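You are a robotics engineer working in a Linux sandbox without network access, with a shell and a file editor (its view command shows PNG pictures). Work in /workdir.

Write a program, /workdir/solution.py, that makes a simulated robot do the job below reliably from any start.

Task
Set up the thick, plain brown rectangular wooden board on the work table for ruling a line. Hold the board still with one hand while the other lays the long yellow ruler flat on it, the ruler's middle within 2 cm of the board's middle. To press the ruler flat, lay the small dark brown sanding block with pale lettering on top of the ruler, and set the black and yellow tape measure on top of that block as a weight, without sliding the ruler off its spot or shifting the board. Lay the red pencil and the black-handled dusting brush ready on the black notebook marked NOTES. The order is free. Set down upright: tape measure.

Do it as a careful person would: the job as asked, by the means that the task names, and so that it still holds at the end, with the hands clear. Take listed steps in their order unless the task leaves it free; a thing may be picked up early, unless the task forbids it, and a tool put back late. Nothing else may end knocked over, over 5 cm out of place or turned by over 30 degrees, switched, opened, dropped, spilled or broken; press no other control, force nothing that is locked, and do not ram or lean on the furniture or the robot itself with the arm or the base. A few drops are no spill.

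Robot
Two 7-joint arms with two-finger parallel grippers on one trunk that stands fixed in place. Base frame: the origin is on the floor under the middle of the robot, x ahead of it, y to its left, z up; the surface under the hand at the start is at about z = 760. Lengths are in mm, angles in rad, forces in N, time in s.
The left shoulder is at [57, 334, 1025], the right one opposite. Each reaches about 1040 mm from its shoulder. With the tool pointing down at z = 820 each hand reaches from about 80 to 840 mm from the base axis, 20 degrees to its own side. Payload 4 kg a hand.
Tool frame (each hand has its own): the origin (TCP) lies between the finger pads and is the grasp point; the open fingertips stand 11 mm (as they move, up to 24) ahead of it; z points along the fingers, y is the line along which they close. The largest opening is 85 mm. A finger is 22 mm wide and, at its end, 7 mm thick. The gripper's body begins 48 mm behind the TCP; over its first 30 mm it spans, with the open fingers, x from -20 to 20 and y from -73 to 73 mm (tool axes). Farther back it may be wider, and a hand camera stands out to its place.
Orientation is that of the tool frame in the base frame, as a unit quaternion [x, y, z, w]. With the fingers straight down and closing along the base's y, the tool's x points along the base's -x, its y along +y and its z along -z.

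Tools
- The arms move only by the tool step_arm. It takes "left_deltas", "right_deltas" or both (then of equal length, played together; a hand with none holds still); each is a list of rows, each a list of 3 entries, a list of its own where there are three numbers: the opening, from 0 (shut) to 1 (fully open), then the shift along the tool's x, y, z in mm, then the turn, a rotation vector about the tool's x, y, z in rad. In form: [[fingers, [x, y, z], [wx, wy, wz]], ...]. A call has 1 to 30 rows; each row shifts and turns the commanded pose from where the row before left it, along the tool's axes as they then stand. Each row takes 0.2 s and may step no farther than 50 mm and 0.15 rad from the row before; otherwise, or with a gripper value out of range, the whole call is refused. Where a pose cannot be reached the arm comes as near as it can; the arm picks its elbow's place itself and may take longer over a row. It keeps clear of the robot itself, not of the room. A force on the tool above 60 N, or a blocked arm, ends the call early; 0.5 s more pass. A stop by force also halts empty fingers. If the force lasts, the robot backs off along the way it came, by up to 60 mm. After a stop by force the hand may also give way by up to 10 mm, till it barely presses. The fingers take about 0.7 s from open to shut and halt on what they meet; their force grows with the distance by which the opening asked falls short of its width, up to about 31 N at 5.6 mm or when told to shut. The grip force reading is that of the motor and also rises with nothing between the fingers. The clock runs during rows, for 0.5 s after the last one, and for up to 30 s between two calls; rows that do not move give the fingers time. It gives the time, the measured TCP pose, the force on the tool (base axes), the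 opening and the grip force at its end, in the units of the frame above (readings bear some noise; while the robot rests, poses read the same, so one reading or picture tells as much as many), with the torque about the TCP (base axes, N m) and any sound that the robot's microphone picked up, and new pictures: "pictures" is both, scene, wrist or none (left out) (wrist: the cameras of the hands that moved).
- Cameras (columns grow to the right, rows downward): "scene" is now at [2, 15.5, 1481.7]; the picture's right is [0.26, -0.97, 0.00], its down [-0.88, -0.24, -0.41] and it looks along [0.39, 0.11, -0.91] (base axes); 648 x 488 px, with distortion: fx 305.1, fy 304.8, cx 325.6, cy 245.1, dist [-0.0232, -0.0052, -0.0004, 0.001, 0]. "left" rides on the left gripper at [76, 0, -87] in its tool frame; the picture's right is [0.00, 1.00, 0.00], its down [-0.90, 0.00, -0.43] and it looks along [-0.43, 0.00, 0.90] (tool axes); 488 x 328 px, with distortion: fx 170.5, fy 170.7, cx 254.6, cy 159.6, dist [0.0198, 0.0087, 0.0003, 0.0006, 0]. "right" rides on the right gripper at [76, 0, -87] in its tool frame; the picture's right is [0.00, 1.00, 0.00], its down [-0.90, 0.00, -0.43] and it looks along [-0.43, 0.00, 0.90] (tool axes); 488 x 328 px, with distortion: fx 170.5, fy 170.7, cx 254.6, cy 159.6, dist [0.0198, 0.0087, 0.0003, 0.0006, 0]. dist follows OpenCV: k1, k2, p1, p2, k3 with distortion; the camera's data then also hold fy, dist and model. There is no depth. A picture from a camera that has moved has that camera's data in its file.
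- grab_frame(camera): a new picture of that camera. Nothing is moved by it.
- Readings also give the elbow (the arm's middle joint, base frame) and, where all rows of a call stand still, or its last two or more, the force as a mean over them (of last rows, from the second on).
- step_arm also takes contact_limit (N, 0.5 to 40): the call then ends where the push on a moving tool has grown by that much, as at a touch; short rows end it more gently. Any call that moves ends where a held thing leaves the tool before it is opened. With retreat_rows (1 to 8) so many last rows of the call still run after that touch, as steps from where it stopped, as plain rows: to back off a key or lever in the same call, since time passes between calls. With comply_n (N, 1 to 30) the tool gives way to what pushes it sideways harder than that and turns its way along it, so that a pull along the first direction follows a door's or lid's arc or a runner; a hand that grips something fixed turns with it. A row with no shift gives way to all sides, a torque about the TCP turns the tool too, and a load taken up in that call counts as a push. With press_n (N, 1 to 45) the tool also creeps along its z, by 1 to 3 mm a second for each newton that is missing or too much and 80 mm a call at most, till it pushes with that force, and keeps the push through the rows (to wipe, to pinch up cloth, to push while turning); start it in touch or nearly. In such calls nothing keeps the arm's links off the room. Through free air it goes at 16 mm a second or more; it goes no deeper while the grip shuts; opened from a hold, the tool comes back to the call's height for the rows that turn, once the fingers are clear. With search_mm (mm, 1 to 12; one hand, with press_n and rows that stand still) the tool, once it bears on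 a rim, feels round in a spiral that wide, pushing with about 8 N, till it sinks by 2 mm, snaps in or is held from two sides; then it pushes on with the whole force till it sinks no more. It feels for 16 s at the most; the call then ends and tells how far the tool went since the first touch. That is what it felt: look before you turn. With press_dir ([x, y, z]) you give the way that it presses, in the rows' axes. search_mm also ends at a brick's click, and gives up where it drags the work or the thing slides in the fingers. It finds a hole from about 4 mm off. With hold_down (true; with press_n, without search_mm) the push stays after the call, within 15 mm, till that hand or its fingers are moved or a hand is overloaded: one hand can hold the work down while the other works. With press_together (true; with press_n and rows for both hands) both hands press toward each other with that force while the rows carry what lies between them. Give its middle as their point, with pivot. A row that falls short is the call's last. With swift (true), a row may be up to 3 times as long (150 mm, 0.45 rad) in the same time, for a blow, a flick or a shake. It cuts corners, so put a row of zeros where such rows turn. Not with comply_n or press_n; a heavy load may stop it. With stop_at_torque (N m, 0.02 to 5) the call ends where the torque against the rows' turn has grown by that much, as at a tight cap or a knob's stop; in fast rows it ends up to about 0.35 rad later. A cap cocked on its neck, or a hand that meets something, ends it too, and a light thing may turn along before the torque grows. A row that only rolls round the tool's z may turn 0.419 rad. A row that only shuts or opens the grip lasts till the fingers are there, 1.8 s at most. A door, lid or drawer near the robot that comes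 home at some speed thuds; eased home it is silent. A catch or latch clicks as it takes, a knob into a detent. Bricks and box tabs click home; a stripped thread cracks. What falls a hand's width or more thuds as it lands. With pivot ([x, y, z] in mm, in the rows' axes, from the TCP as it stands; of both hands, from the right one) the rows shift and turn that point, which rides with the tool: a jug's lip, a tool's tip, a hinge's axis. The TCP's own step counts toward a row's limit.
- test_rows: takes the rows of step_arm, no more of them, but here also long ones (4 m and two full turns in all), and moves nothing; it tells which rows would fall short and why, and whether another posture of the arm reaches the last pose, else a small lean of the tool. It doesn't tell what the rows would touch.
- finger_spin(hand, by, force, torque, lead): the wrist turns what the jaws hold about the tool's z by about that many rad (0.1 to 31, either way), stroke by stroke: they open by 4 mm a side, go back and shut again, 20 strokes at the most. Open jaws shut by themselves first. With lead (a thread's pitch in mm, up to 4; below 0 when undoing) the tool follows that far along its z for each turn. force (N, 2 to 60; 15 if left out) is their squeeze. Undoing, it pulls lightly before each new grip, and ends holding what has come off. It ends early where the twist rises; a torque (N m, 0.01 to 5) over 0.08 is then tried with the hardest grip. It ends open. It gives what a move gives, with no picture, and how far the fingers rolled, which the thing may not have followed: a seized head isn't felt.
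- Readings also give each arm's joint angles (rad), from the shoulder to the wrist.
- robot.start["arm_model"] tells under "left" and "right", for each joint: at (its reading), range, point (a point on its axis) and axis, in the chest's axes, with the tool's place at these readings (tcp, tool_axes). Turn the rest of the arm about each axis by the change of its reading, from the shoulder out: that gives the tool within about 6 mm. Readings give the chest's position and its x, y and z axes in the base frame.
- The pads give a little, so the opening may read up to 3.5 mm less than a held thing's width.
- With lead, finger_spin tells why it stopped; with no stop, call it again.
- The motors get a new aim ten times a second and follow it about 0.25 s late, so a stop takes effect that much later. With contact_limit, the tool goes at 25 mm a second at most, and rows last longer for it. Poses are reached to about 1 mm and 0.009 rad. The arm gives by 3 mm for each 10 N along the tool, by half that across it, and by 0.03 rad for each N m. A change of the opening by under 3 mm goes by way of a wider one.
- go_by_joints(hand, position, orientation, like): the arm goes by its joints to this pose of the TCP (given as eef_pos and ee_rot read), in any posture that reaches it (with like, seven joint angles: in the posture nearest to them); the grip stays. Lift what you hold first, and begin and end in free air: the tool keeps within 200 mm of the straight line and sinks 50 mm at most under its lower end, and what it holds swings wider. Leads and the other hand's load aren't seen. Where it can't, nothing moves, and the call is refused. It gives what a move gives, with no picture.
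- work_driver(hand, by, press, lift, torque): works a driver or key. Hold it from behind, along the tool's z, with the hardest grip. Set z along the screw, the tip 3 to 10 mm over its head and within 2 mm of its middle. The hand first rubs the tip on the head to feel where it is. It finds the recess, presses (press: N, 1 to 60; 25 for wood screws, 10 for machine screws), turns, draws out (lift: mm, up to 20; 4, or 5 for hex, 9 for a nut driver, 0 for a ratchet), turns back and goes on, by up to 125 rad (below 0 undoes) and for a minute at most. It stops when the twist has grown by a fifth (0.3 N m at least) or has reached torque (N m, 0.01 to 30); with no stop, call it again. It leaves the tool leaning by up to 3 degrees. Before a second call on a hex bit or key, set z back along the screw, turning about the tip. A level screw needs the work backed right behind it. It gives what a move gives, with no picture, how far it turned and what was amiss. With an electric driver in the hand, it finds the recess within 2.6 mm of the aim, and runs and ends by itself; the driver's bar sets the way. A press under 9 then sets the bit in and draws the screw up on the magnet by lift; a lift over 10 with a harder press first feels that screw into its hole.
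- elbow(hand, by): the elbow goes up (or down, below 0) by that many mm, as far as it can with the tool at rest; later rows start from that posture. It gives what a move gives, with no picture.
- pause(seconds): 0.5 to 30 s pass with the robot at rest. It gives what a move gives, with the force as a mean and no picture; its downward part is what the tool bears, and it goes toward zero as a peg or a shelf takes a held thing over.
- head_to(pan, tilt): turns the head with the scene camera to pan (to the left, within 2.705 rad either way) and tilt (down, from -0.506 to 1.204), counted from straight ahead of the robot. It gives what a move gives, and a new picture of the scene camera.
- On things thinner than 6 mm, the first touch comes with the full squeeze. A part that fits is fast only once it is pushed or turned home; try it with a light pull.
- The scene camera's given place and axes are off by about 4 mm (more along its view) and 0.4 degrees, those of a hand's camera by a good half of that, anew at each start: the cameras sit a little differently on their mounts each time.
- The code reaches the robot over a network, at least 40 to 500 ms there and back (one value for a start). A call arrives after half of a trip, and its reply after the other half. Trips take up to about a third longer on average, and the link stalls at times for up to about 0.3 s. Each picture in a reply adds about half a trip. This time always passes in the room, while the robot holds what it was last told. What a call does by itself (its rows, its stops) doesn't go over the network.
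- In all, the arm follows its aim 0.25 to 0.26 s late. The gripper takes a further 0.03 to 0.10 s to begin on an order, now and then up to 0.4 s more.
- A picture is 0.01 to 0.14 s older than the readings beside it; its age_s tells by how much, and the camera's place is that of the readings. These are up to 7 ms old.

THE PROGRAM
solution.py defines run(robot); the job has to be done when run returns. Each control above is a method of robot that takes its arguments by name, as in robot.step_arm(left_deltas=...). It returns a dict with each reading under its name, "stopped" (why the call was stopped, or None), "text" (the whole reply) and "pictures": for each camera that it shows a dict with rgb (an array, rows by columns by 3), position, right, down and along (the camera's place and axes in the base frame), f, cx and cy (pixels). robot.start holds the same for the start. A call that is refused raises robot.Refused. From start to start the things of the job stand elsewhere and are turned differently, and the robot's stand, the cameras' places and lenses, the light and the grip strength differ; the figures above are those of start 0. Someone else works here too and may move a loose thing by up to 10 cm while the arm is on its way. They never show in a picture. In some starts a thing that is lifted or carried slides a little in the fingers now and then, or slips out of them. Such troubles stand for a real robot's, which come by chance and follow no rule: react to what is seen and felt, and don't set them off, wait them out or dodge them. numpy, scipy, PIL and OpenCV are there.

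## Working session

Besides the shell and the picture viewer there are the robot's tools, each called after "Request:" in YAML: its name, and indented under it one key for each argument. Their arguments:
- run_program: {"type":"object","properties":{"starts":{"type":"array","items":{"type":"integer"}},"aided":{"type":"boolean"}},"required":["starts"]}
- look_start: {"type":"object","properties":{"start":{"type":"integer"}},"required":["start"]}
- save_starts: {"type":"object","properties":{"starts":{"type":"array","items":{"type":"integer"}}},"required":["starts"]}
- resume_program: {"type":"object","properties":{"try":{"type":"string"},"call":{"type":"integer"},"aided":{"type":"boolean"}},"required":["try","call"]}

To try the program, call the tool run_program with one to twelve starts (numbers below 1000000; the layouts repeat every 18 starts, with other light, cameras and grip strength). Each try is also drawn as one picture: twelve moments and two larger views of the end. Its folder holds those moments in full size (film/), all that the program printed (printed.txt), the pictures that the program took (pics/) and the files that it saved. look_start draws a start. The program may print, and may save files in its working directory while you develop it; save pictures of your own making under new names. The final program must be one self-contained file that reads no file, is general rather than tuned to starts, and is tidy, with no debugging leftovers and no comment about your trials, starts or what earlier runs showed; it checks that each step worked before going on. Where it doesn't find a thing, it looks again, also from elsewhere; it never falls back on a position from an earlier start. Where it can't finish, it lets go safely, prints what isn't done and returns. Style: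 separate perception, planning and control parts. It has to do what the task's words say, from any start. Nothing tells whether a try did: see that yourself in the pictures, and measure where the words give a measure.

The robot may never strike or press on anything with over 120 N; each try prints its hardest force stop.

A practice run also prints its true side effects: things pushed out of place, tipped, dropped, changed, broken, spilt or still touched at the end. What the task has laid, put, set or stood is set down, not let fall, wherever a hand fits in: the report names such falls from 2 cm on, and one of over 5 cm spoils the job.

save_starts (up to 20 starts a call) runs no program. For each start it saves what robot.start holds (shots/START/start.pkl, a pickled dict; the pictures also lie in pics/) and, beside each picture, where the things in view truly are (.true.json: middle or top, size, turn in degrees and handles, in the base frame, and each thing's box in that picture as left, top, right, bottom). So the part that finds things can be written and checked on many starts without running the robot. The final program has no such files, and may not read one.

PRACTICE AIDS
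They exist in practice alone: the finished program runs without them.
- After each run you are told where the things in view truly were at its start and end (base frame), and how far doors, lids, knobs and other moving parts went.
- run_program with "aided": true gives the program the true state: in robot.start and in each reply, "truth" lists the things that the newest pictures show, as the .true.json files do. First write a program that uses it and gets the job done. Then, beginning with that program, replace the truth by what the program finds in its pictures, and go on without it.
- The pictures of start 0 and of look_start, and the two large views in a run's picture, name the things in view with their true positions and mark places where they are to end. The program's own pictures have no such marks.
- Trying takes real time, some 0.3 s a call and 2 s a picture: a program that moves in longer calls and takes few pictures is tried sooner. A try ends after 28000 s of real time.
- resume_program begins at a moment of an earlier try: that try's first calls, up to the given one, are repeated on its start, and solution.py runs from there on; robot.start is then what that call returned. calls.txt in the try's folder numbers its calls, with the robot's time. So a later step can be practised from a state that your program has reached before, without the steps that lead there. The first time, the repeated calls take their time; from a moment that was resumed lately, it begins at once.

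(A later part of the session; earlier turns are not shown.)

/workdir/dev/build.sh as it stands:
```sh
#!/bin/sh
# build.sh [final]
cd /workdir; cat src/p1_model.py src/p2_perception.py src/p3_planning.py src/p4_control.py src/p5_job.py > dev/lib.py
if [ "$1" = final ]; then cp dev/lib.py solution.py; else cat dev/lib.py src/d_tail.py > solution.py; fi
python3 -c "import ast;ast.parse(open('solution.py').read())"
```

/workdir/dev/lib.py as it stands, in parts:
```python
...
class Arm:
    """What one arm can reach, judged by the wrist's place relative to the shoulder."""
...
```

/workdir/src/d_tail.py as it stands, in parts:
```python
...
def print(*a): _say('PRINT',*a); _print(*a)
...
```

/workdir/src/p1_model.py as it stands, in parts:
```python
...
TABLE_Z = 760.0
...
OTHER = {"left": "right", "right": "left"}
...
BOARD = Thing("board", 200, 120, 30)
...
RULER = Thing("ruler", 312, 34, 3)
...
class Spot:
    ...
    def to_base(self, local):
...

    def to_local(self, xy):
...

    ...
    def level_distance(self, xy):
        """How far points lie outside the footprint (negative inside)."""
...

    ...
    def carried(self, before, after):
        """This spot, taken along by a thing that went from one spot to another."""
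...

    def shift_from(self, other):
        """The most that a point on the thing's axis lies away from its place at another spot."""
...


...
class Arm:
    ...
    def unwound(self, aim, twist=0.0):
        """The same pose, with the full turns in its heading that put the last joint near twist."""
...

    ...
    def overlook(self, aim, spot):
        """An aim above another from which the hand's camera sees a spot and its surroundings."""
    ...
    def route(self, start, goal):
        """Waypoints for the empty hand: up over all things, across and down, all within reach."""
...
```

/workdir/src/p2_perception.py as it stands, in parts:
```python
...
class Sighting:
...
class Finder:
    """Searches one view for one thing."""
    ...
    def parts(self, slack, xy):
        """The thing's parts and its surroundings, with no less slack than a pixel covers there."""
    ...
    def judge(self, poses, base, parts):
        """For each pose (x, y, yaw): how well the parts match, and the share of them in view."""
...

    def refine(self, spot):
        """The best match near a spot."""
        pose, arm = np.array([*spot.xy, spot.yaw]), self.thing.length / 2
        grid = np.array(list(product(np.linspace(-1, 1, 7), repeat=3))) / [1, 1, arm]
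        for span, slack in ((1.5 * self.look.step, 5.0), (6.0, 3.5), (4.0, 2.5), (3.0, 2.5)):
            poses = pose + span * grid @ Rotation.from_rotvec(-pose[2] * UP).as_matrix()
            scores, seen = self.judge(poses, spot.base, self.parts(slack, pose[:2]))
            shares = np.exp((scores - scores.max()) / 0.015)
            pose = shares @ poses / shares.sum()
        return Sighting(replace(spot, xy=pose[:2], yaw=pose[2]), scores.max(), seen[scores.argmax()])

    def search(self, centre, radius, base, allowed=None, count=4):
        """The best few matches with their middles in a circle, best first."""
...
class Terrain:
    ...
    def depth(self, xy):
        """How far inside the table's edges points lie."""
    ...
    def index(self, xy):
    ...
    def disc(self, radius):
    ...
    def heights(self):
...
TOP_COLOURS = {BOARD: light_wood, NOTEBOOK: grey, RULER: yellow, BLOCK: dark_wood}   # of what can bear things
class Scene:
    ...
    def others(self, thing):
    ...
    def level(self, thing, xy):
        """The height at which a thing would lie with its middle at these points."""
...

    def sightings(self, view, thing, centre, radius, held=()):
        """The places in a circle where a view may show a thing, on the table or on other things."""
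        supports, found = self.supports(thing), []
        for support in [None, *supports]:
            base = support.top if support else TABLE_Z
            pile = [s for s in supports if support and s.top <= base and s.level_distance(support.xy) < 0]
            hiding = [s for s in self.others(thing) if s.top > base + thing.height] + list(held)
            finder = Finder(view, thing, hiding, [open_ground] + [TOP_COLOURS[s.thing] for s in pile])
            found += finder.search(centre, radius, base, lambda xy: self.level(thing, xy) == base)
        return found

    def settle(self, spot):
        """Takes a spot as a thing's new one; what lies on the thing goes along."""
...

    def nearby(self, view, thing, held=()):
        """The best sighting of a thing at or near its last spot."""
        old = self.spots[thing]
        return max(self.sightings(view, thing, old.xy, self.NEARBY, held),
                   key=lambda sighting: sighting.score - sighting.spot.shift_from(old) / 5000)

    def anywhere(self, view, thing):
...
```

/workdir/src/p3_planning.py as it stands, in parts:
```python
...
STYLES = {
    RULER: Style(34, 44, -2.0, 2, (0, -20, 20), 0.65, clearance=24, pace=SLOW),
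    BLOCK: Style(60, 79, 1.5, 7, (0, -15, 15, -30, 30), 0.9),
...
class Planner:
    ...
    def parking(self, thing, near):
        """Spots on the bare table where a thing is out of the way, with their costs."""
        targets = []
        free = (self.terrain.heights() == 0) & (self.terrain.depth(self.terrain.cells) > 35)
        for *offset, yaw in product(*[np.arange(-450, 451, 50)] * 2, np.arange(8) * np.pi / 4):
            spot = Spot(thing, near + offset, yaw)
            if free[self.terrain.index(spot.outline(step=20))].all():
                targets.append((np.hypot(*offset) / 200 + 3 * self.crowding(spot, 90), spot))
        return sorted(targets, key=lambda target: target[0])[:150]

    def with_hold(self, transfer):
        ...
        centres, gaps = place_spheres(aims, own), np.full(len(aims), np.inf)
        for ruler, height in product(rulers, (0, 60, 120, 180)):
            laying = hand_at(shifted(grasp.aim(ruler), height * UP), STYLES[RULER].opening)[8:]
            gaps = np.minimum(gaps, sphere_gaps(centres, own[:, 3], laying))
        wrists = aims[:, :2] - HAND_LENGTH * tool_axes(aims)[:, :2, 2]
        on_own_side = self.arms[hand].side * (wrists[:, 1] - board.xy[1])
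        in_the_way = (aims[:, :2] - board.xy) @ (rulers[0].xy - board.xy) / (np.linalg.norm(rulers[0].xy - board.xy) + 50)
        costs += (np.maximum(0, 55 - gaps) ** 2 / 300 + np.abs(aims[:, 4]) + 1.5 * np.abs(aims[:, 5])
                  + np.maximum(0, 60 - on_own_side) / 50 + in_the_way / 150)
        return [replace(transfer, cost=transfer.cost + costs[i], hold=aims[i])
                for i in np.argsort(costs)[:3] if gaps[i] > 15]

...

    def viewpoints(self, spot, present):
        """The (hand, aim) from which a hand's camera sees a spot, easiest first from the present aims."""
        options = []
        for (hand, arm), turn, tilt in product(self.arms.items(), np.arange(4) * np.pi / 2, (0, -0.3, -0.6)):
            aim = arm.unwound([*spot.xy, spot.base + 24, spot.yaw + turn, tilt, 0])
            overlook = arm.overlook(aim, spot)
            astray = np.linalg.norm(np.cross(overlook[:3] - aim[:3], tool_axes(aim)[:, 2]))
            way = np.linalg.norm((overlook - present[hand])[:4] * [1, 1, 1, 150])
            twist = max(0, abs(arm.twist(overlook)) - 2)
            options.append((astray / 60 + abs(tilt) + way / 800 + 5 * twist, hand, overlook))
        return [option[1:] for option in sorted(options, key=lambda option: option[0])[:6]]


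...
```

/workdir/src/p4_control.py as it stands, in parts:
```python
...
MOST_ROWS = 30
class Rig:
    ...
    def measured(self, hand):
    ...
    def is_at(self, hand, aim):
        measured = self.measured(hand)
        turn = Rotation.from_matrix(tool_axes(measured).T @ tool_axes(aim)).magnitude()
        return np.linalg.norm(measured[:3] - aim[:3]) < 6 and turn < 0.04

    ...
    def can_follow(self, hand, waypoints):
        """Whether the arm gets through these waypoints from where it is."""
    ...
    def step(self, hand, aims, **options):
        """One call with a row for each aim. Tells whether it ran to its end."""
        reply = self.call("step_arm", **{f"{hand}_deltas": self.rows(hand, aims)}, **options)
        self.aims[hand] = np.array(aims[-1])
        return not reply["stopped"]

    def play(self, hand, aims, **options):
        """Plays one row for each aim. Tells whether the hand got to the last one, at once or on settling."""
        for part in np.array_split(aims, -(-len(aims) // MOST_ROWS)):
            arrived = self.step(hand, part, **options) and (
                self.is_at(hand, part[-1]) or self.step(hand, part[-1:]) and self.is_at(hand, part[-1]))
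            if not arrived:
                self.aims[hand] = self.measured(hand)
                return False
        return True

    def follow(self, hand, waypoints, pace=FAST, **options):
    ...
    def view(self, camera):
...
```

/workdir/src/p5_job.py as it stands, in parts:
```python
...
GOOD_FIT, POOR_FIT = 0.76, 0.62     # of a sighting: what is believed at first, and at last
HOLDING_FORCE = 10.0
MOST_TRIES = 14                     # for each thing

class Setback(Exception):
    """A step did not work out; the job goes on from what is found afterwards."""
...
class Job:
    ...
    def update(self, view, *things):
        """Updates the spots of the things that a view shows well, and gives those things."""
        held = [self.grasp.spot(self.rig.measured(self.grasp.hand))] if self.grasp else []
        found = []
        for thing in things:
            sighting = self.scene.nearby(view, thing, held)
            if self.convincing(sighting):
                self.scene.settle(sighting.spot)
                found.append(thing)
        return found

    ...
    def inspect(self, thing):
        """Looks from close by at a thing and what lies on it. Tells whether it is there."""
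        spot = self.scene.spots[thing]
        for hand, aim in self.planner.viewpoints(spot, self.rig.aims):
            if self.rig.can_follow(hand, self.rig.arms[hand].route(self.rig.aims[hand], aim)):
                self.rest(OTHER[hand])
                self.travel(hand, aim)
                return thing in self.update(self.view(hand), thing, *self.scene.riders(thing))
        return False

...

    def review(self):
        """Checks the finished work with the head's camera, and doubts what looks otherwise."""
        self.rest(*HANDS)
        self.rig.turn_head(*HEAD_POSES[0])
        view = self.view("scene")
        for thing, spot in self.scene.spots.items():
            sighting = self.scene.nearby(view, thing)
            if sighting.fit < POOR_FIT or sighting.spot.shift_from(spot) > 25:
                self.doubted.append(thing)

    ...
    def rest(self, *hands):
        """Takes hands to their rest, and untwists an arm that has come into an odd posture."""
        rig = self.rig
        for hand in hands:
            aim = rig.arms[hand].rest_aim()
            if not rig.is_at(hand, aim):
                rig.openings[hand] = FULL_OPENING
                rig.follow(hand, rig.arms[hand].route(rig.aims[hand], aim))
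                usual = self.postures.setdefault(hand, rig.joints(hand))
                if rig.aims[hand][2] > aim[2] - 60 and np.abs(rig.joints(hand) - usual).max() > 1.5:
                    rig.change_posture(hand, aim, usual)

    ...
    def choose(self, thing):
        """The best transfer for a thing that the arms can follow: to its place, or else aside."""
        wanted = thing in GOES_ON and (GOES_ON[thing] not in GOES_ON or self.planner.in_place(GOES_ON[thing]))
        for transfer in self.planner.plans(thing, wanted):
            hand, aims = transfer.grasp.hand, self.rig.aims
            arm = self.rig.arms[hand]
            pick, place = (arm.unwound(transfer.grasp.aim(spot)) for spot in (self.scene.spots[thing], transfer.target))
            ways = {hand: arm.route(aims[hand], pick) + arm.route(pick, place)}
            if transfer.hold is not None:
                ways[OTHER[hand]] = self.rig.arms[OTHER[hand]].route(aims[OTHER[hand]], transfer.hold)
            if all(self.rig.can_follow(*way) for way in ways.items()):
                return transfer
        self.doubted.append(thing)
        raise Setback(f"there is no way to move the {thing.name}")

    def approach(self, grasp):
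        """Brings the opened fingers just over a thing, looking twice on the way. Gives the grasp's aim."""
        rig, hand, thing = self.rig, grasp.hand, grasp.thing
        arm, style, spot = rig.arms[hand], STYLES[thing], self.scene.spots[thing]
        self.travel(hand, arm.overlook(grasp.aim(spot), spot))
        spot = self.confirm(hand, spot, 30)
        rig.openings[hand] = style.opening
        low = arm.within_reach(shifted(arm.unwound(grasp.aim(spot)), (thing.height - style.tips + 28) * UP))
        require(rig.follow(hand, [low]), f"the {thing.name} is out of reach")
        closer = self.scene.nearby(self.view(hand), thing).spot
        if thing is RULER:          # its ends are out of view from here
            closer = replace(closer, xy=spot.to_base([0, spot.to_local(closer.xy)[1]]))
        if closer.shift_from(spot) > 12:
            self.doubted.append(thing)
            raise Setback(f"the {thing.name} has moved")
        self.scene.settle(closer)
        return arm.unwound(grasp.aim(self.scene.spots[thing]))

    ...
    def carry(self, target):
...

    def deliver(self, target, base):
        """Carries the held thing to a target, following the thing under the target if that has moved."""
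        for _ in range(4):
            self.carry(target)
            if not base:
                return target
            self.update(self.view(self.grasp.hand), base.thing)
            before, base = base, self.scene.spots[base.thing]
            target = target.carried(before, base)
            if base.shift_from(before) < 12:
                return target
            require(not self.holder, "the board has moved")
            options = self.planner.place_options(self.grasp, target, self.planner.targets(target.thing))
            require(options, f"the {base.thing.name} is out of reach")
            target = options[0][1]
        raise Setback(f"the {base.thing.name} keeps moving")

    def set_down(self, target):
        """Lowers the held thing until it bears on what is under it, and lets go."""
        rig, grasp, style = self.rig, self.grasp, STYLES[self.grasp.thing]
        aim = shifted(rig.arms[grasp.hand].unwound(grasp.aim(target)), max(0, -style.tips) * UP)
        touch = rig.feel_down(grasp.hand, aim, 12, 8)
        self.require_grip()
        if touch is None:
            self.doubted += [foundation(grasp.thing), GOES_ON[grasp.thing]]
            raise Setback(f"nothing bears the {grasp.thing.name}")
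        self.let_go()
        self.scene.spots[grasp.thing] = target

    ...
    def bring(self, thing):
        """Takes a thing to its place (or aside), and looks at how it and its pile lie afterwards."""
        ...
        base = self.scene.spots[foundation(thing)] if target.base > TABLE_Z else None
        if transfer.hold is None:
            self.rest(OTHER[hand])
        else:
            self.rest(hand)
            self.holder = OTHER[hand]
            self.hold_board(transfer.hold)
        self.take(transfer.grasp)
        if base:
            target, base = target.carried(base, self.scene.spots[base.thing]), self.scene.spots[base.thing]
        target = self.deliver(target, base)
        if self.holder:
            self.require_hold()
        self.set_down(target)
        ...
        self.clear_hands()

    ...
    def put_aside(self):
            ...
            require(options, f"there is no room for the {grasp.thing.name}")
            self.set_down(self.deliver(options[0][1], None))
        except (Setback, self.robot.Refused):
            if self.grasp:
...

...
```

Request:
run_program:
  starts: [0]
  aided: true

```text
start 0: the program ran to its end; ended at 237 s after 905 calls; force stops 0; side effects: none; picture: runs/015_start0/film.png
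truly, at the start (base frame, mm): ruler middle [226.0, 494.0, 761.0], turned -90.0 degrees; mahogany blank middle [309.0, 138.0, 775.0], turned -85.0 degrees; sanding block middle [785.0, -280.0, 766.0], turned -86.0 degrees; tape measure middle [368.0, 338.0, 793.0], turned -111.0 degrees; pencil middle [403.0, -4.0, 764.0], turned -169.0 degrees; notebook middle [362.0, -157.0, 766.0], turned 61.0 degrees; dusting brush middle [647.0, 157.0, 771.0], turned -15.0 degrees; oil spray button middle [660.0, -150.0, 877.0], slid to -0.0 (shut 0.0, open 5.0); fretboard oil bottle middle [660.0, -150.0, 813.0], turned 175.0 degrees; microfibre cloth middle [591.0, -94.0, 778.0], its own corners [[521.0, -35.0, 793.0], [537.0, -167.0, 763.0], [678.0, -109.0, 777.0], [642.0, -43.0, 786.0]], 43% lying open; parts box lid middle [710.0, -138.0, 783.0], turned -84.0 degrees; small parts box middle [710.0, -138.0, 770.0], turned -84.0 degrees; wax block middle [738.0, -165.0, 770.0], turned -90.0 degrees; wrench case lid middle [620.0, 357.0, 765.0], turned to 180.0 degrees (shut 0.0, open 180.0); long hex key middle [635.0, 333.0, 766.0], turned -67.0 degrees; guitar pick middle [619.0, 363.0, 764.0], turned -85.0 degrees
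truly, at the end (base frame, mm): ruler middle [226.0, 494.0, 761.0], turned -90.0 degrees; mahogany blank middle [309.0, 138.0, 775.0], turned -85.0 degrees; sanding block middle [785.0, -280.0, 766.0], turned -86.0 degrees; tape measure middle [368.0, 338.0, 793.0], turned -111.0 degrees; pencil middle [403.0, -4.0, 764.0], turned -169.0 degrees; notebook middle [362.0, -157.0, 766.0], turned 61.0 degrees; dusting brush middle [647.0, 157.0, 771.0], turned -15.0 degrees
truly, parts that move: oil spray button slides from 0 (shut) to 5 (open) mm: -0 at the start, -0 to -0 on the way, -0 at the end; wrench case lid turns from 0 (shut) to 180 (open) degrees: 180 at the start, 180 to 180 on the way, 180 at the end; sanitiser lid turns from 0 (shut) to 100 (open) degrees: -0 at the start, -0 to -0 on the way, -0 at the end; sanitiser start button slides from 0 (shut) to 1 (open) mm: -0 at the start, -0 to -0 on the way, -0 at the end; winder chuck turns from 0 (shut) to 360 (open) degrees: -0 at the start, -0 to -0 on the way, -0 at the end; winder trigger slides from 0 (shut) to 4 (open) mm: -0 at the start, -0 to -0 on the way, -0 at the end
```

```bash
cd /workdir && cat > dev/ev_reach.py <<'E'
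import sys,pickle,re,collections; sys.path[:0]=['/workdir/dev']
import lib as S, numpy as np
np.set_printoptions(suppress=True,precision=2,linewidth=200)
start,out,r,post=pickle.load(open(sys.argv[1],'rb'))
arms={h:S.Arm(h,start) for h in S.HANDS}
if __name__=='__main__':
  print(post); print({k:(v if isinstance(v,str) else '') for k,v in r.items() if k not in ('text',) and ('short' in k or 'reach' in k or k=='stopped')}); print(list(r))
  C=collections.Counter(); ex={}
  for h,aim,aims,rep in out:
    t=rep.get(f'{h} hand would fall short') or rep.get('refused')
    key=re.sub(r'[-\d.]+','#',str(t)); key=tuple(sorted(set(re.findall(r'row #: ([^;)]*)',key)))) if t else None
    C[h,key]+=1; ex[key]=rep['text']
  for k,v in C.most_common(): print(v,k)
  for k in list(ex)[:4]: print(k,ex[k][:500])
E
python3 dev/ev_reach.py runs/015_start0/reach.pkl
```

```text
{'right': array([-0.95,  0.07,  0.06,  1.78, -0.  ,  1.3 ,  0.01]), 'left': array([-1.24,  0.08, -0.25,  1.77,  0.02,  1.3 , -0.01])}
{'stopped': '', 'right hand out of reach, approached as far as the arm can': 'row 5 (row 5: joint 6 at its end (1 is at the shoulder); short by 21.0 mm and 0.0 rad)'}
['stopped', 'text', 'clock', 'left_eef_pos', 'left_ee_rot', 'left_contact_force', 'left_torque', 'left_width', 'left_grasp_force', 'left_joint angles', 'left_elbow', 'right_eef_pos', 'right_ee_rot', 'right_contact_force', 'right_torque', 'right_width', 'right_grasp_force', 'right_joint angles', 'right_elbow', 'right hand out of reach, approached as far as the arm can', "right joints allow a turn about the tool's z of", 'chest position', 'chest axes', 'head pan, tilt', 'truth', 'pictures']
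448 ('left', None)
446 ('right', None)
4 ('right', ('the arm would meet the other arm',))
2 ('left', ('the arm would meet the other arm',))
None every row is in reach
('the arm would meet the other arm',) right hand would fall short: row 20, 21, 24 (row 20: the arm would meet the other arm; short by 11.0 mm and 0.017 rad; no clear posture reaches the last pose from here; it does with the tool turned by [0.105, 0.244, 0.0] rad about the base axes)
```

```bash
cd /workdir && cat > dev/ed.py <<'E'
"""ed(path, old, new, ...) with a check that each old text is there once."""
def ed(p,*pairs):
    p='/workdir/src/'+p; s=open(p).read()
    for a,b in zip(pairs[::2],pairs[1::2]):
        assert s.count(a)==1,(s.count(a),a)
        s=s.replace(a,b)
    open(p,'w').write(s)
E
cat > /tmp/e.py <<'E'
import sys; sys.path.insert(0,'/workdir/dev'); from ed import ed
ed('p4_control.py',
'''        return not reply["stopped"]
''','''        if reply["stopped"] or any(key.startswith(f"{hand} hand out of reach") for key in reply):
            self.aims[hand] = self.measured(hand)
        return not reply["stopped"] and self.is_at(hand, aims[-1])
''',
'''Tells whether it ran to its end."""''','''Tells whether the hand got to the last one."""''',
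'''        """Plays one row for each aim. Tells whether the hand got to the last one, at once or on settling."""
        for part in np.array_split(aims, -(-len(aims) // MOST_ROWS)):
            arrived = self.step(hand, part, **options) and (
                self.is_at(hand, part[-1]) or self.step(hand, part[-1:]) and self.is_at(hand, part[-1]))
            if not arrived:
                self.aims[hand] = self.measured(hand)
                return False
        return True
''','''        return all(self.step(hand, part, **options) for part in np.array_split(aims, -(-len(aims) // MOST_ROWS)))
''',
"< 6 and turn < 0.04","< 15 and turn < 0.08")
ed('p2_perception.py',
'''    def refine(self, spot):''','''    def check(self, spot):
        """How well a spot matches, allowing for another camera's error."""
        score, seen = self.judge(np.array([[*spot.xy, spot.yaw]]), spot.base, self.parts(7.0, spot.xy))[:, 0]
        return Sighting(spot, score, seen)

    def refine(self, spot):''',
'''        supports, found = self.supports(thing), []
        for support in [None, *supports]:
            base = support.top if support else TABLE_Z
            pile = [s for s in supports if support and s.top <= base and s.level_distance(support.xy) < 0]
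            hiding = [s for s in self.others(thing) if s.top > base + thing.height] + list(held)
            finder = Finder(view, thing, hiding, [open_ground] + [TOP_COLOURS[s.thing] for s in pile])
            found += finder.search(centre, radius, base, lambda xy: self.level(thing, xy) == base)
        return found
''','''        found = []
        for base in {TABLE_Z, *(support.top for support in self.supports(thing))}:
            found += self.finder(view, thing, base, held).search(centre, radius, base,
                                                                 lambda xy: self.level(thing, xy) == base)
        return found
''',
'''    def sightings(self, view''','''    def finder(self, view, thing, base, held):
        """A finder for a thing at a height: higher things hide it, its supports lie around it."""
        supports = self.supports(thing)
        pile = [lower for lower, upper in product(supports, repeat=2)
                if abs(upper.top - base) < 1 and lower.top <= upper.top and lower.level_distance(upper.xy) < 0]
        hiding = [spot for spot in self.others(thing) if spot.top > base + thing.height]
        return Finder(view, thing, [*hiding, *held], [open_ground] + [TOP_COLOURS[spot.thing] for spot in pile])

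    def sightings(self, view''',
'''        """The best sighting of a thing at or near its last spot."""
        old = self.spots[thing]
        return max(self.sightings(view, thing, old.xy, self.NEARBY, held),
                   key=lambda sighting: sighting.score - sighting.spot.shift_from(old) / 5000)
''','''        """The best sighting of a thing near its last spot, which stands if a partial view agrees with it."""
        old = self.spots[thing]
        best = max(self.sightings(view, thing, old.xy, self.NEARBY, held),
                   key=lambda sighting: sighting.score - sighting.spot.shift_from(old) / 5000)
        same = self.finder(view, thing, old.base, held).check(old)
        return same if same.seen < 0.78 and same.fit > min(best.fit, 1) - 0.06 else best
''')
ed('p3_planning.py',
"(0, -20, 20), 0.65,","(0, -20, 20, -40, 40, -60, 60), 0.65,",
'''        free = (self.terrain.heights() == 0) & (self.terrain.depth(self.terrain.cells) > 35)
''','''        free = (cv2.dilate(self.terrain.heights(), self.terrain.disc(30)) == 0) & (self.terrain.depth(self.terrain.cells) > 35)
''',
'''+ np.maximum(0, 60 - on_own_side) / 50 + in_the_way / 150)''','''+ np.maximum(0, 60 - on_own_side) / 50 + np.maximum(0, 220 - wrists[:, 0]) / 100 + in_the_way / 150)''')
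ed('p5_job.py',
"MOST_TRIES = 14 ","MOST_TRIES = 25 ",
'''            if self.rig.can_follow(hand, self.rig.arms[hand].route(self.rig.aims[hand], aim)):
                self.rest(OTHER[hand])
''','''            self.rest(OTHER[hand])
            if self.rig.can_follow(hand, self.rig.arms[hand].route(self.rig.aims[hand], aim)):
''',
'''            hand, aims = transfer.grasp.hand, self.rig.aims
            arm = self.rig.arms[hand]
            pick, place = (arm.unwound(transfer.grasp.aim(spot)) for spot in (self.scene.spots[thing], transfer.target))
            ways = {hand: arm.route(aims[hand], pick) + arm.route(pick, place)}
            if transfer.hold is not None:
                ways[OTHER[hand]] = self.rig.arms[OTHER[hand]].route(aims[OTHER[hand]], transfer.hold)
            if all(self.rig.can_follow(*way) for way in ways.items()):
                return transfer
''','''            ways = self.planner.ways(transfer)
            self.rest(*map(OTHER.get, ways))
            if all(self.rig.can_follow(hand, self.rig.arms[hand].route(self.rig.aims[hand], way[0]) + way)
                   for hand, way in ways.items()):
                return transfer
''',
'''        if transfer.hold is None:
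            self.rest(OTHER[hand])
        else:
            self.rest(hand)
            self.holder''','''        if transfer.hold is not None:
            self.holder''',
'''        closer = self.scene.nearby(self.view(hand), thing).spot
        if thing is RULER:          # its ends are out of view from here
            closer = replace(closer, xy=spot.to_base([0, spot.to_local(closer.xy)[1]]))
''','''        closer = self.scene.nearby(self.view(hand), thing).spot
''')
ed('p3_planning.py',
'''    def viewpoints(self''','''    def ways(self, transfer):
        """The main aims through which a transfer takes each hand that has a part in it."""
        hand, spot = transfer.grasp.hand, self.spots[transfer.grasp.thing]
        arm, other = self.arms[hand], self.arms[OTHER[hand]]
        pick, place = (arm.unwound(transfer.grasp.aim(end)) for end in (spot, transfer.target))
        ways = {hand: [arm.overlook(pick, spot), pick, *arm.route(pick, place)]}
        if transfer.hold is not None:
            hold = other.unwound(transfer.hold)
            ways[other.hand] = [other.overlook(hold, self.spots[BOARD]), hold]
        return ways

    def viewpoints(self''')
E
python3 /tmp/e.py && dev/build.sh && cat > dev/sum.sh <<'E'
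#!/bin/sh
# short account of runs: plans, setbacks, odd sightings
cd /workdir
for d in runs/$1*; do echo "== $d"; grep -E "PLAN|PRINT|CANNOT|SHORT|POSTURE|SOUND|FIND|PUT_ASIDE|Error|  File" $d/log.txt | cut -c1-${2:-130}; done
E
chmod +x dev/sum.sh
```

```text
(no output)
```

Request:
run_program:
  starts: [0,8,2]
  aided: true

```text
start 0: the program ran to its end; ended at 224 s after 106 calls; force stops 0; side effects: none; picture: runs/016_start0/film.png
truly, at the start (base frame, mm): ruler middle [226.0, 494.0, 761.0], turned -90.0 degrees; mahogany blank middle [309.0, 138.0, 775.0], turned -85.0 degrees; sanding block middle [785.0, -280.0, 766.0], turned -86.0 degrees; tape measure middle [368.0, 338.0, 793.0], turned -111.0 degrees; pencil middle [403.0, -4.0, 764.0], turned -169.0 degrees; notebook middle [362.0, -157.0, 766.0], turned 61.0 degrees; dusting brush middle [647.0, 157.0, 771.0], turned -15.0 degrees; oil spray button middle [660.0, -150.0, 877.0], slid to -0.0 (shut 0.0, open 5.0); fretboard oil bottle middle [660.0, -150.0, 813.0], turned 175.0 degrees; microfibre cloth middle [591.0, -94.0, 778.0], its own corners [[521.0, -35.0, 793.0], [537.0, -167.0, 763.0], [678.0, -109.0, 777.0], [642.0, -43.0, 786.0]], 43% lying open; parts box lid middle [710.0, -138.0, 783.0], turned -84.0 degrees; small parts box middle [710.0, -138.0, 770.0], turned -84.0 degrees; wax block middle [738.0, -165.0, 770.0], turned -90.0 degrees; wrench case lid middle [620.0, 357.0, 765.0], turned to 180.0 degrees (shut 0.0, open 180.0); long hex key middle [635.0, 333.0, 766.0], turned -67.0 degrees; guitar pick middle [619.0, 363.0, 764.0], turned -85.0 degrees
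truly, at the end (base frame, mm): ruler middle [313.0, 139.0, 791.0], turned -83.0 degrees; mahogany blank middle [309.0, 138.0, 775.0], turned -85.0 degrees; sanding block middle [315.0, 138.0, 799.0], turned 7.0 degrees; tape measure middle [311.0, 141.0, 839.0], turned -83.0 degrees; pencil middle [383.0, -128.0, 777.0], turned 152.0 degrees; notebook middle [362.0, -157.0, 766.0], turned 61.0 degrees; dusting brush middle [355.0, -179.0, 784.0], turned -29.0 degrees
truly, parts that move: oil spray button slides from 0 (shut) to 5 (open) mm: -0 at the start, -0 to -0 on the way, -0 at the end; wrench case lid turns from 0 (shut) to 180 (open) degrees: 180 at the start, 180 to 180 on the way, 180 at the end; file case lid turns from 0 (shut) to 180 (open) degrees: 180 at the start, 180 to 180 on the way, 180 at the end; sixth tuning peg turns from 0 (shut) to 360 (open) degrees: 0 at the start, 0 to 0 on the way, 0 at the end; fifth tuning peg turns from 0 (shut) to 360 (open) degrees: 0 at the start, 0 to 0 on the way, 0 at the end; fourth tuning peg turns from 0 (shut) to 360 (open) degrees: 0 at the start, 0 to 0 on the way, 0 at the end; third tuning peg turns from 0 (shut) to 360 (open) degrees: 0 at the start, 0 to 0 on the way, 0 at the end; sanitiser lid turns from 0 (shut) to 100 (open) degrees: -0 at the start, -0 to -0 on the way, -0 at the end
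Done.

start 8: the program ran to its end; ended at 261 s after 117 calls; force stops 0; side effects: none; picture: runs/016_start8/film.png
truly, at the start (base frame, mm): ruler middle [848.0, 497.0, 761.0], turned -135.0 degrees; mahogany blank middle [674.0, 152.0, 775.0], turned -44.0 degrees; sanding block middle [746.0, -435.0, 766.0], turned -131.0 degrees; tape measure middle [682.0, 312.0, 793.0], turned 173.0 degrees; pencil middle [566.0, 135.0, 764.0], turned 139.0 degrees; notebook middle [538.0, -40.0, 766.0], turned 36.0 degrees; dusting brush middle [958.0, -28.0, 771.0], turned -60.0 degrees; oil spray button middle [750.0, -255.0, 877.0], slid to -0.0 (shut 0.0, open 5.0); microfibre cloth middle [741.0, -166.0, 778.0], its own corners [[732.0, -74.0, 793.0], [650.0, -179.0, 763.0], [792.0, -238.0, 777.0], [813.0, -166.0, 786.0]], 43% lying open; fretboard oil bottle middle [750.0, -255.0, 813.0], turned 130.0 degrees; file case lid middle [855.0, -94.0, 763.0], turned to 180.0 degrees (shut 0.0, open 180.0); guitar pick middle [841.0, -318.0, 763.0], turned -75.0 degrees; gauge wallet middle [889.0, -213.0, 761.0], turned -135.0 degrees; file case middle [896.0, -135.0, 766.0], turned -135.0 degrees; nut file middle [882.0, -128.0, 766.0], turned -134.0 degrees; radius gauge middle [886.0, -245.0, 765.0], turned -70.0 degrees
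truly, at the end (base frame, mm): ruler middle [665.0, 148.0, 791.0], turned 136.0 degrees; mahogany blank middle [674.0, 152.0, 775.0], turned -44.0 degrees; sanding block middle [665.0, 151.0, 799.0], turned -104.0 degrees; tape measure middle [668.0, 146.0, 839.0], turned 166.0 degrees; pencil middle [519.0, -56.0, 777.0], turned 127.0 degrees; notebook middle [538.0, -40.0, 766.0], turned 36.0 degrees; dusting brush middle [566.0, -23.0, 784.0], turned -54.0 degrees
truly, parts that move: oil spray button slides from 0 (shut) to 5 (open) mm: -0 at the start, -0 to -0 on the way, -0 at the end; file case lid turns from 0 (shut) to 180 (open) degrees: 180 at the start, 180 to 180 on the way, 180 at the end; wrench case lid turns from 0 (shut) to 180 (open) degrees: 180 at the start, 180 to 180 on the way, 180 at the end; sanitiser lid turns from 0 (shut) to 100 (open) degrees: -0 at the start, -0 to -0 on the way, -0 at the end; fifth tuning peg turns from 0 (shut) to 360 (open) degrees: 0 at the start, 0 to 0 on the way, 0 at the end; fourth tuning peg turns from 0 (shut) to 360 (open) degrees: 0 at the start, 0 to 0 on the way, 0 at the end; sixth tuning peg turns from 0 (shut) to 360 (open) degrees: 0 at the start, 0 to 0 on the way, 0 at the end; third tuning peg turns from 0 (shut) to 360 (open) degrees: 0 at the start, 0 to 0 on the way, 0 at the end
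Setback: the sanding block has moved.
Done.

start 2: the program ran to its end; ended at 288 s after 145 calls; force stops 0; side effects: none; picture: runs/016_start2/film.png
truly, at the start (base frame, mm): ruler middle [306.0, 521.0, 761.0], turned -90.0 degrees; mahogany blank middle [330.0, 80.0, 775.0], turned -90.0 degrees; sanding block middle [785.0, -330.0, 766.0], turned -86.0 degrees; tape measure middle [340.0, 241.0, 793.0], turned -81.0 degrees; pencil middle [201.0, 149.0, 764.0], turned 92.0 degrees; notebook middle [344.0, -209.0, 766.0], turned -55.0 degrees; dusting brush middle [647.0, 107.0, 771.0], turned -15.0 degrees; oil spray button middle [660.0, -200.0, 877.0], slid to -0.0 (shut 0.0, open 5.0); microfibre cloth middle [591.0, -144.0, 778.0], its own corners [[521.0, -85.0, 793.0], [537.0, -217.0, 763.0], [678.0, -159.0, 777.0], [642.0, -93.0, 786.0]], 43% lying open; fretboard oil bottle middle [660.0, -200.0, 813.0], turned 175.0 degrees; parts box lid middle [710.0, -188.0, 783.0], turned -84.0 degrees; file case lid middle [621.0, -12.0, 763.0], turned to 180.0 degrees (shut 0.0, open 180.0); small parts box middle [710.0, -188.0, 770.0], turned -84.0 degrees; nut file middle [664.0, -17.0, 766.0], turned -89.0 degrees; file case middle [679.0, -12.0, 766.0], turned -90.0 degrees; wax block middle [738.0, -215.0, 770.0], turned -90.0 degrees
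truly, at the end (base frame, mm): ruler middle [333.0, 77.0, 791.0], turned -135.0 degrees; mahogany blank middle [330.0, 80.0, 775.0], turned -90.0 degrees; sanding block middle [336.0, 81.0, 799.0], turned -45.0 degrees; tape measure middle [341.0, 85.0, 839.0], turned -134.0 degrees; pencil middle [326.0, -186.0, 777.0], turned 34.0 degrees; notebook middle [344.0, -209.0, 766.0], turned -55.0 degrees; dusting brush middle [367.0, -231.0, 784.0], turned 34.0 degrees
truly, parts that move: oil spray button slides from 0 (shut) to 5 (open) mm: -0 at the start, -0 to -0 on the way, -0 at the end; file case lid turns from 0 (shut) to 180 (open) degrees: 180 at the start, 180 to 180 on the way, 180 at the end; winder chuck turns from 0 (shut) to 360 (open) degrees: -0 at the start, -0 to -0 on the way, -0 at the end; sanitiser lid turns from 0 (shut) to 100 (open) degrees: -0 at the start, -0 to -0 on the way, -0 at the end; sanitiser start button slides from 0 (shut) to 1 (open) mm: -0 at the start, -0 to -0 on the way, -0 at the end; wrench case lid turns from 0 (shut) to 180 (open) degrees: 180 at the start, 180 to 180 on the way, 180 at the end; winder trigger slides from 0 (shut) to 4 (open) mm: -0 at the start, -0 to -0 on the way, -0 at the end; sixth tuning peg turns from 0 (shut) to 360 (open) degrees: 0 at the start, 0 to 0 on the way, 0 at the end
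Setback: the pencil has moved.
Setback: the ruler slipped out of the fingers.
Done.
```

View /workdir/runs/016_start2/film.png

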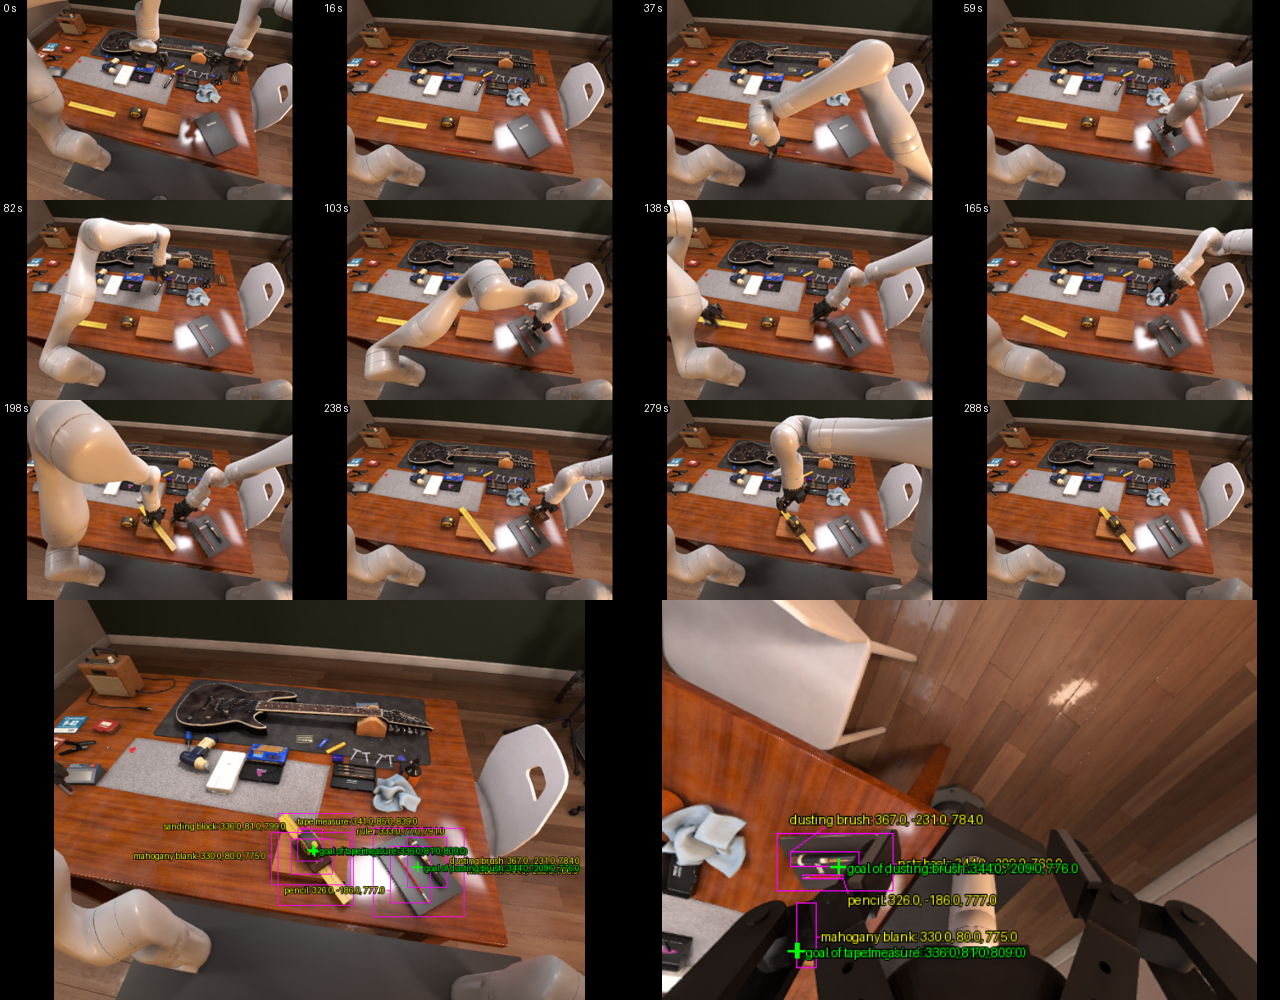

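```bash
cd /workdir; cat > dev/odd.py <<'E'
"""Prints the events and the doubtful sightings of runs."""
import sys,glob,re
for f in sorted(glob.glob(f'/workdir/runs/{sys.argv[1]}*/log.txt')):
    print('==',f.split('/')[-2]); pic=''
    for l in open(f):
        l=l.rstrip(); m=re.search(r'(near|any ) .* sc ([\d.]+) seen ([\d.]+) fit ([\d.]+)(?: ERR \[ *(\S+) +(\S+) *\] (\S+))?',l)
        if ' pic ' in l: pic=' '.join(l.split()[-2:])
        odd=re.search('PRINT|CANNOT|SHORT|POSTURE|SOUND|FIND|PUT_ASIDE|Error|  File|MISSED',l) and 'Done' not in l
        if m:
            lim=22 if 'scene' in pic else 8.5
            odd=float(m[4])<0.8 or float(m[3])<0.47 or (m[5] and (max(abs(float(m[5]))-5*('pencil' in l),abs(float(m[6])))>lim or abs(float(m[7]))>12))
            l+=' @'+pic
        t=re.search(r'touch \w+ (\S+)',l)
        if t: odd=t[1]=='None' or abs(float(t[1]))>3.5
        t=re.search(r'inhand \[ *(\S+) +(\S+) *\] (\S+) tilt (\S+)',l)
        if t: odd=abs(float(t[3]))>4.5 or float(t[4])>3 or abs(float(t[1]))>10
        t=re.search(r'path \d+ top (\d+)',l)
        if t: odd=int(t[1])>100
        if odd: print(re.sub(' +',' ',l)[:int(sys.argv[2]) if len(sys.argv)>2 else 150])
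E
python3 dev/odd.py 016
```

```text
== 016_start0
[ 48.5 #16] near notebo [ 366. -148.] 152 z760 sc 0.65 seen 0.53 fit 0.91 ERR [ 0.7 -9.6] 1 dz 0 tilt 0 @3 left
[ 81.5 #32] near notebo [ 365. -155.] 151 z760 sc 0.67 seen 0.46 fit 1.09 ERR [-1.7 -3.8] -0 dz 0 tilt 0 @7 left
[ 116.0 #47] near board [314. 138.] 97 z760 sc 0.65 seen 0.46 fit 1.01 ERR [0.4 4.6] 2 dz 0 tilt 0 @10 right
[ 136.4 #57] near board [314. 138.] 97 z760 sc 0.58 seen 0.35 fit 0.95 ERR [0.4 4.6] 2 dz 0 tilt 0 @13 left
[ 178.1 #77] near board [314. 138.] 97 z760 sc 0.58 seen 0.32 fit 1.01 ERR [0.4 4.6] 2 dz 0 tilt 0 @17 right
[ 205.0 #91] near board [307. 139.] 95 z760 sc 0.66 seen 0.43 fit 1.11 ERR [-0.9 -1.5] -0 dz 0 tilt 0 @21 right
== 016_start2
[ 36.7 #10] near pencil [204. 111.] 92 z760 sc 0.86 seen 0.82 fit 0.99 ERR [21.2 2.3] 0 dz 0 tilt 0 @2 right
[ 36.7 #10] PRINT Setback: the pencil has moved.
[ 39.3 #11] FIND pencil
[ 59.1 #23] inhand [-6.5 0.8] 0.8 tilt 4
[ 131.0 #55] near board [333. 77.] 91 z760 sc 0.58 seen 0.35 fit 0.93 ERR [2.9 2.9] 1 dz 0 tilt 0 @13 right
[ 146.3 #64] MISSED left [-49.49 409.02 -28.29 0.41 0. 0. ] [-0.14 0.56 0.77 2.27 -0.68 0.73 0.23]
[ 147.8 #65] PRINT Setback: the ruler slipped out of the fingers.
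[ 150.8 #67] FIND ruler
[ 176.3 #79] near board [332. 84.] 92 z760 sc 0.58 seen 0.33 fit 1.00 ERR [-4.5 1.6] 2 dz 0 tilt 0 @18 right
[ 198.4 #90] near board [334. 78.] 90 z760 sc 0.63 seen 0.41 fit 1.01 ERR [2.3 3.9] -0 dz 0 tilt 0 @21 left
[ 214.8 #99] POSTURE left [ 0.9 -0.36 1.55 1.81 0.37 1.36 -0.42]
[ 242.3 #111] near board [334. 78.] 90 z760 sc 0.59 seen 0.35 fit 0.99 ERR [2.3 3.9] -0 dz 0 tilt 0 @25 right
[ 279.4 #131] near sandin [338. 83.] 406 z793 sc 0.64 seen 0.44 fit 1.00 ERR [ 2.4 -0.2] 1 dz 0 tilt 0 @30 right
== 016_start8
[ 44.6 #15] inhand [-5.1 -0.3] 1.5 tilt 22
[ 106.3 #40] near board [667. 146.] 136 z760 sc 0.98 seen 0.97 fit 1.00 ERR [-0.8 -8.8] 0 dz 0 tilt 0 @9 right
[ 118.3 #46] near board [667. 146.] 136 z760 sc 0.64 seen 0.50 fit 0.93 ERR [-0.8 -8.8] 0 dz 0 tilt 0 @10 right
[ 148.0 #57] near board [677. 154.] 136 z760 sc 0.60 seen 0.32 fit 1.10 ERR [0.2 3.6] -0 dz 0 tilt 0 @13 left
[ 173.8 #70] PRINT Setback: the sanding block has moved.
[ 175.9 #71] FIND sanding block
[ 202.8 #84] inhand [1.9 0.4] -5.7 tilt 0
[ 202.8 #84] near board [677. 154.] 137 z760 sc 0.62 seen 0.36 fit 1.12 ERR [1.1 3.3] 1 dz 0 tilt 0 @20 right
[ 208.1 #86] touch right 5.1 [-0.68 0.15 0. 0. 0. ]
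[ 219.2 #91] POSTURE right [ 0.85 -0.39 1.48 1.82 0.39 1.37 -0.46]
[ 252.2 #106] near sandin [666. 148.] 526 z793 sc 0.64 seen 0.44 fit 1.00 ERR [ 1.4 -2.3] 0 dz 0 tilt 0 @25 left
```

```bash
cd /workdir && cat > /tmp/e.py <<'E'
import sys; sys.path.insert(0,'/workdir/dev'); from ed import ed
s=open('/workdir/src/p5_job.py').read()
i=s.index("    def deliver(self"); j=s.index("    def set_down(self")
open('/workdir/src/p5_job.py','w').write(s[:i]+s[j:])
ed('p5_job.py',
'''        held = [self.grasp.spot(self.rig.measured(self.grasp.hand))] if self.grasp else []
        found = []
        for thing in things:
            sighting = self.scene.nearby(view, thing, held)
''','''        found = []
        for thing in things:
            sighting = self.scene.nearby(view, thing)
''',
'''    def review(self):''','''    def confirm_destination(self, thing):
        """Requires that the thing under the loaded hand has stayed, as far as the cameras see past the load."""
        hand, before = self.grasp.hand, self.scene.spots[thing]
        for camera in (hand, "scene"):
            sighting = self.scene.nearby(self.view(camera), thing, [self.grasp.spot(self.rig.measured(hand))])
            if sighting.seen > 0.25 and sighting.fit > GOOD_FIT:
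                moved = sighting.spot.shift_from(before) > 30
                if moved or camera == hand:
                    self.scene.settle(sighting.spot)
                if moved:
                    self.doubted.append(thing)
                    raise Setback(f"the {thing.name} has moved")
                return

    def review(self):''',
'''        if base:
            target, base = target.carried(base, self.scene.spots[base.thing]), self.scene.spots[base.thing]
        target = self.deliver(target, base)
        if self.holder:
''','''        self.carry(self.scene.following(target, base))
        if base:
            self.confirm_destination(base.thing)
        target = self.scene.following(target, base)
        if self.holder:
''',
"            self.set_down(self.deliver(options[0][1], None))\n","            self.carry(options[0][1])\n            self.set_down(options[0][1])\n",
".max() > 1.5:",".max() > 2.3:")
ed('p2_perception.py',
'''    def nearby(self, view''','''    def following(self, spot, base):
        """Where a spot is now that was chosen on a thing's earlier spot (or, with None, on the table)."""
        return spot.carried(base, self.spots[base.thing]) if base else spot

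    def nearby(self, view''')
E
python3 /tmp/e.py && dev/build.sh
```

```text
(no output)
```

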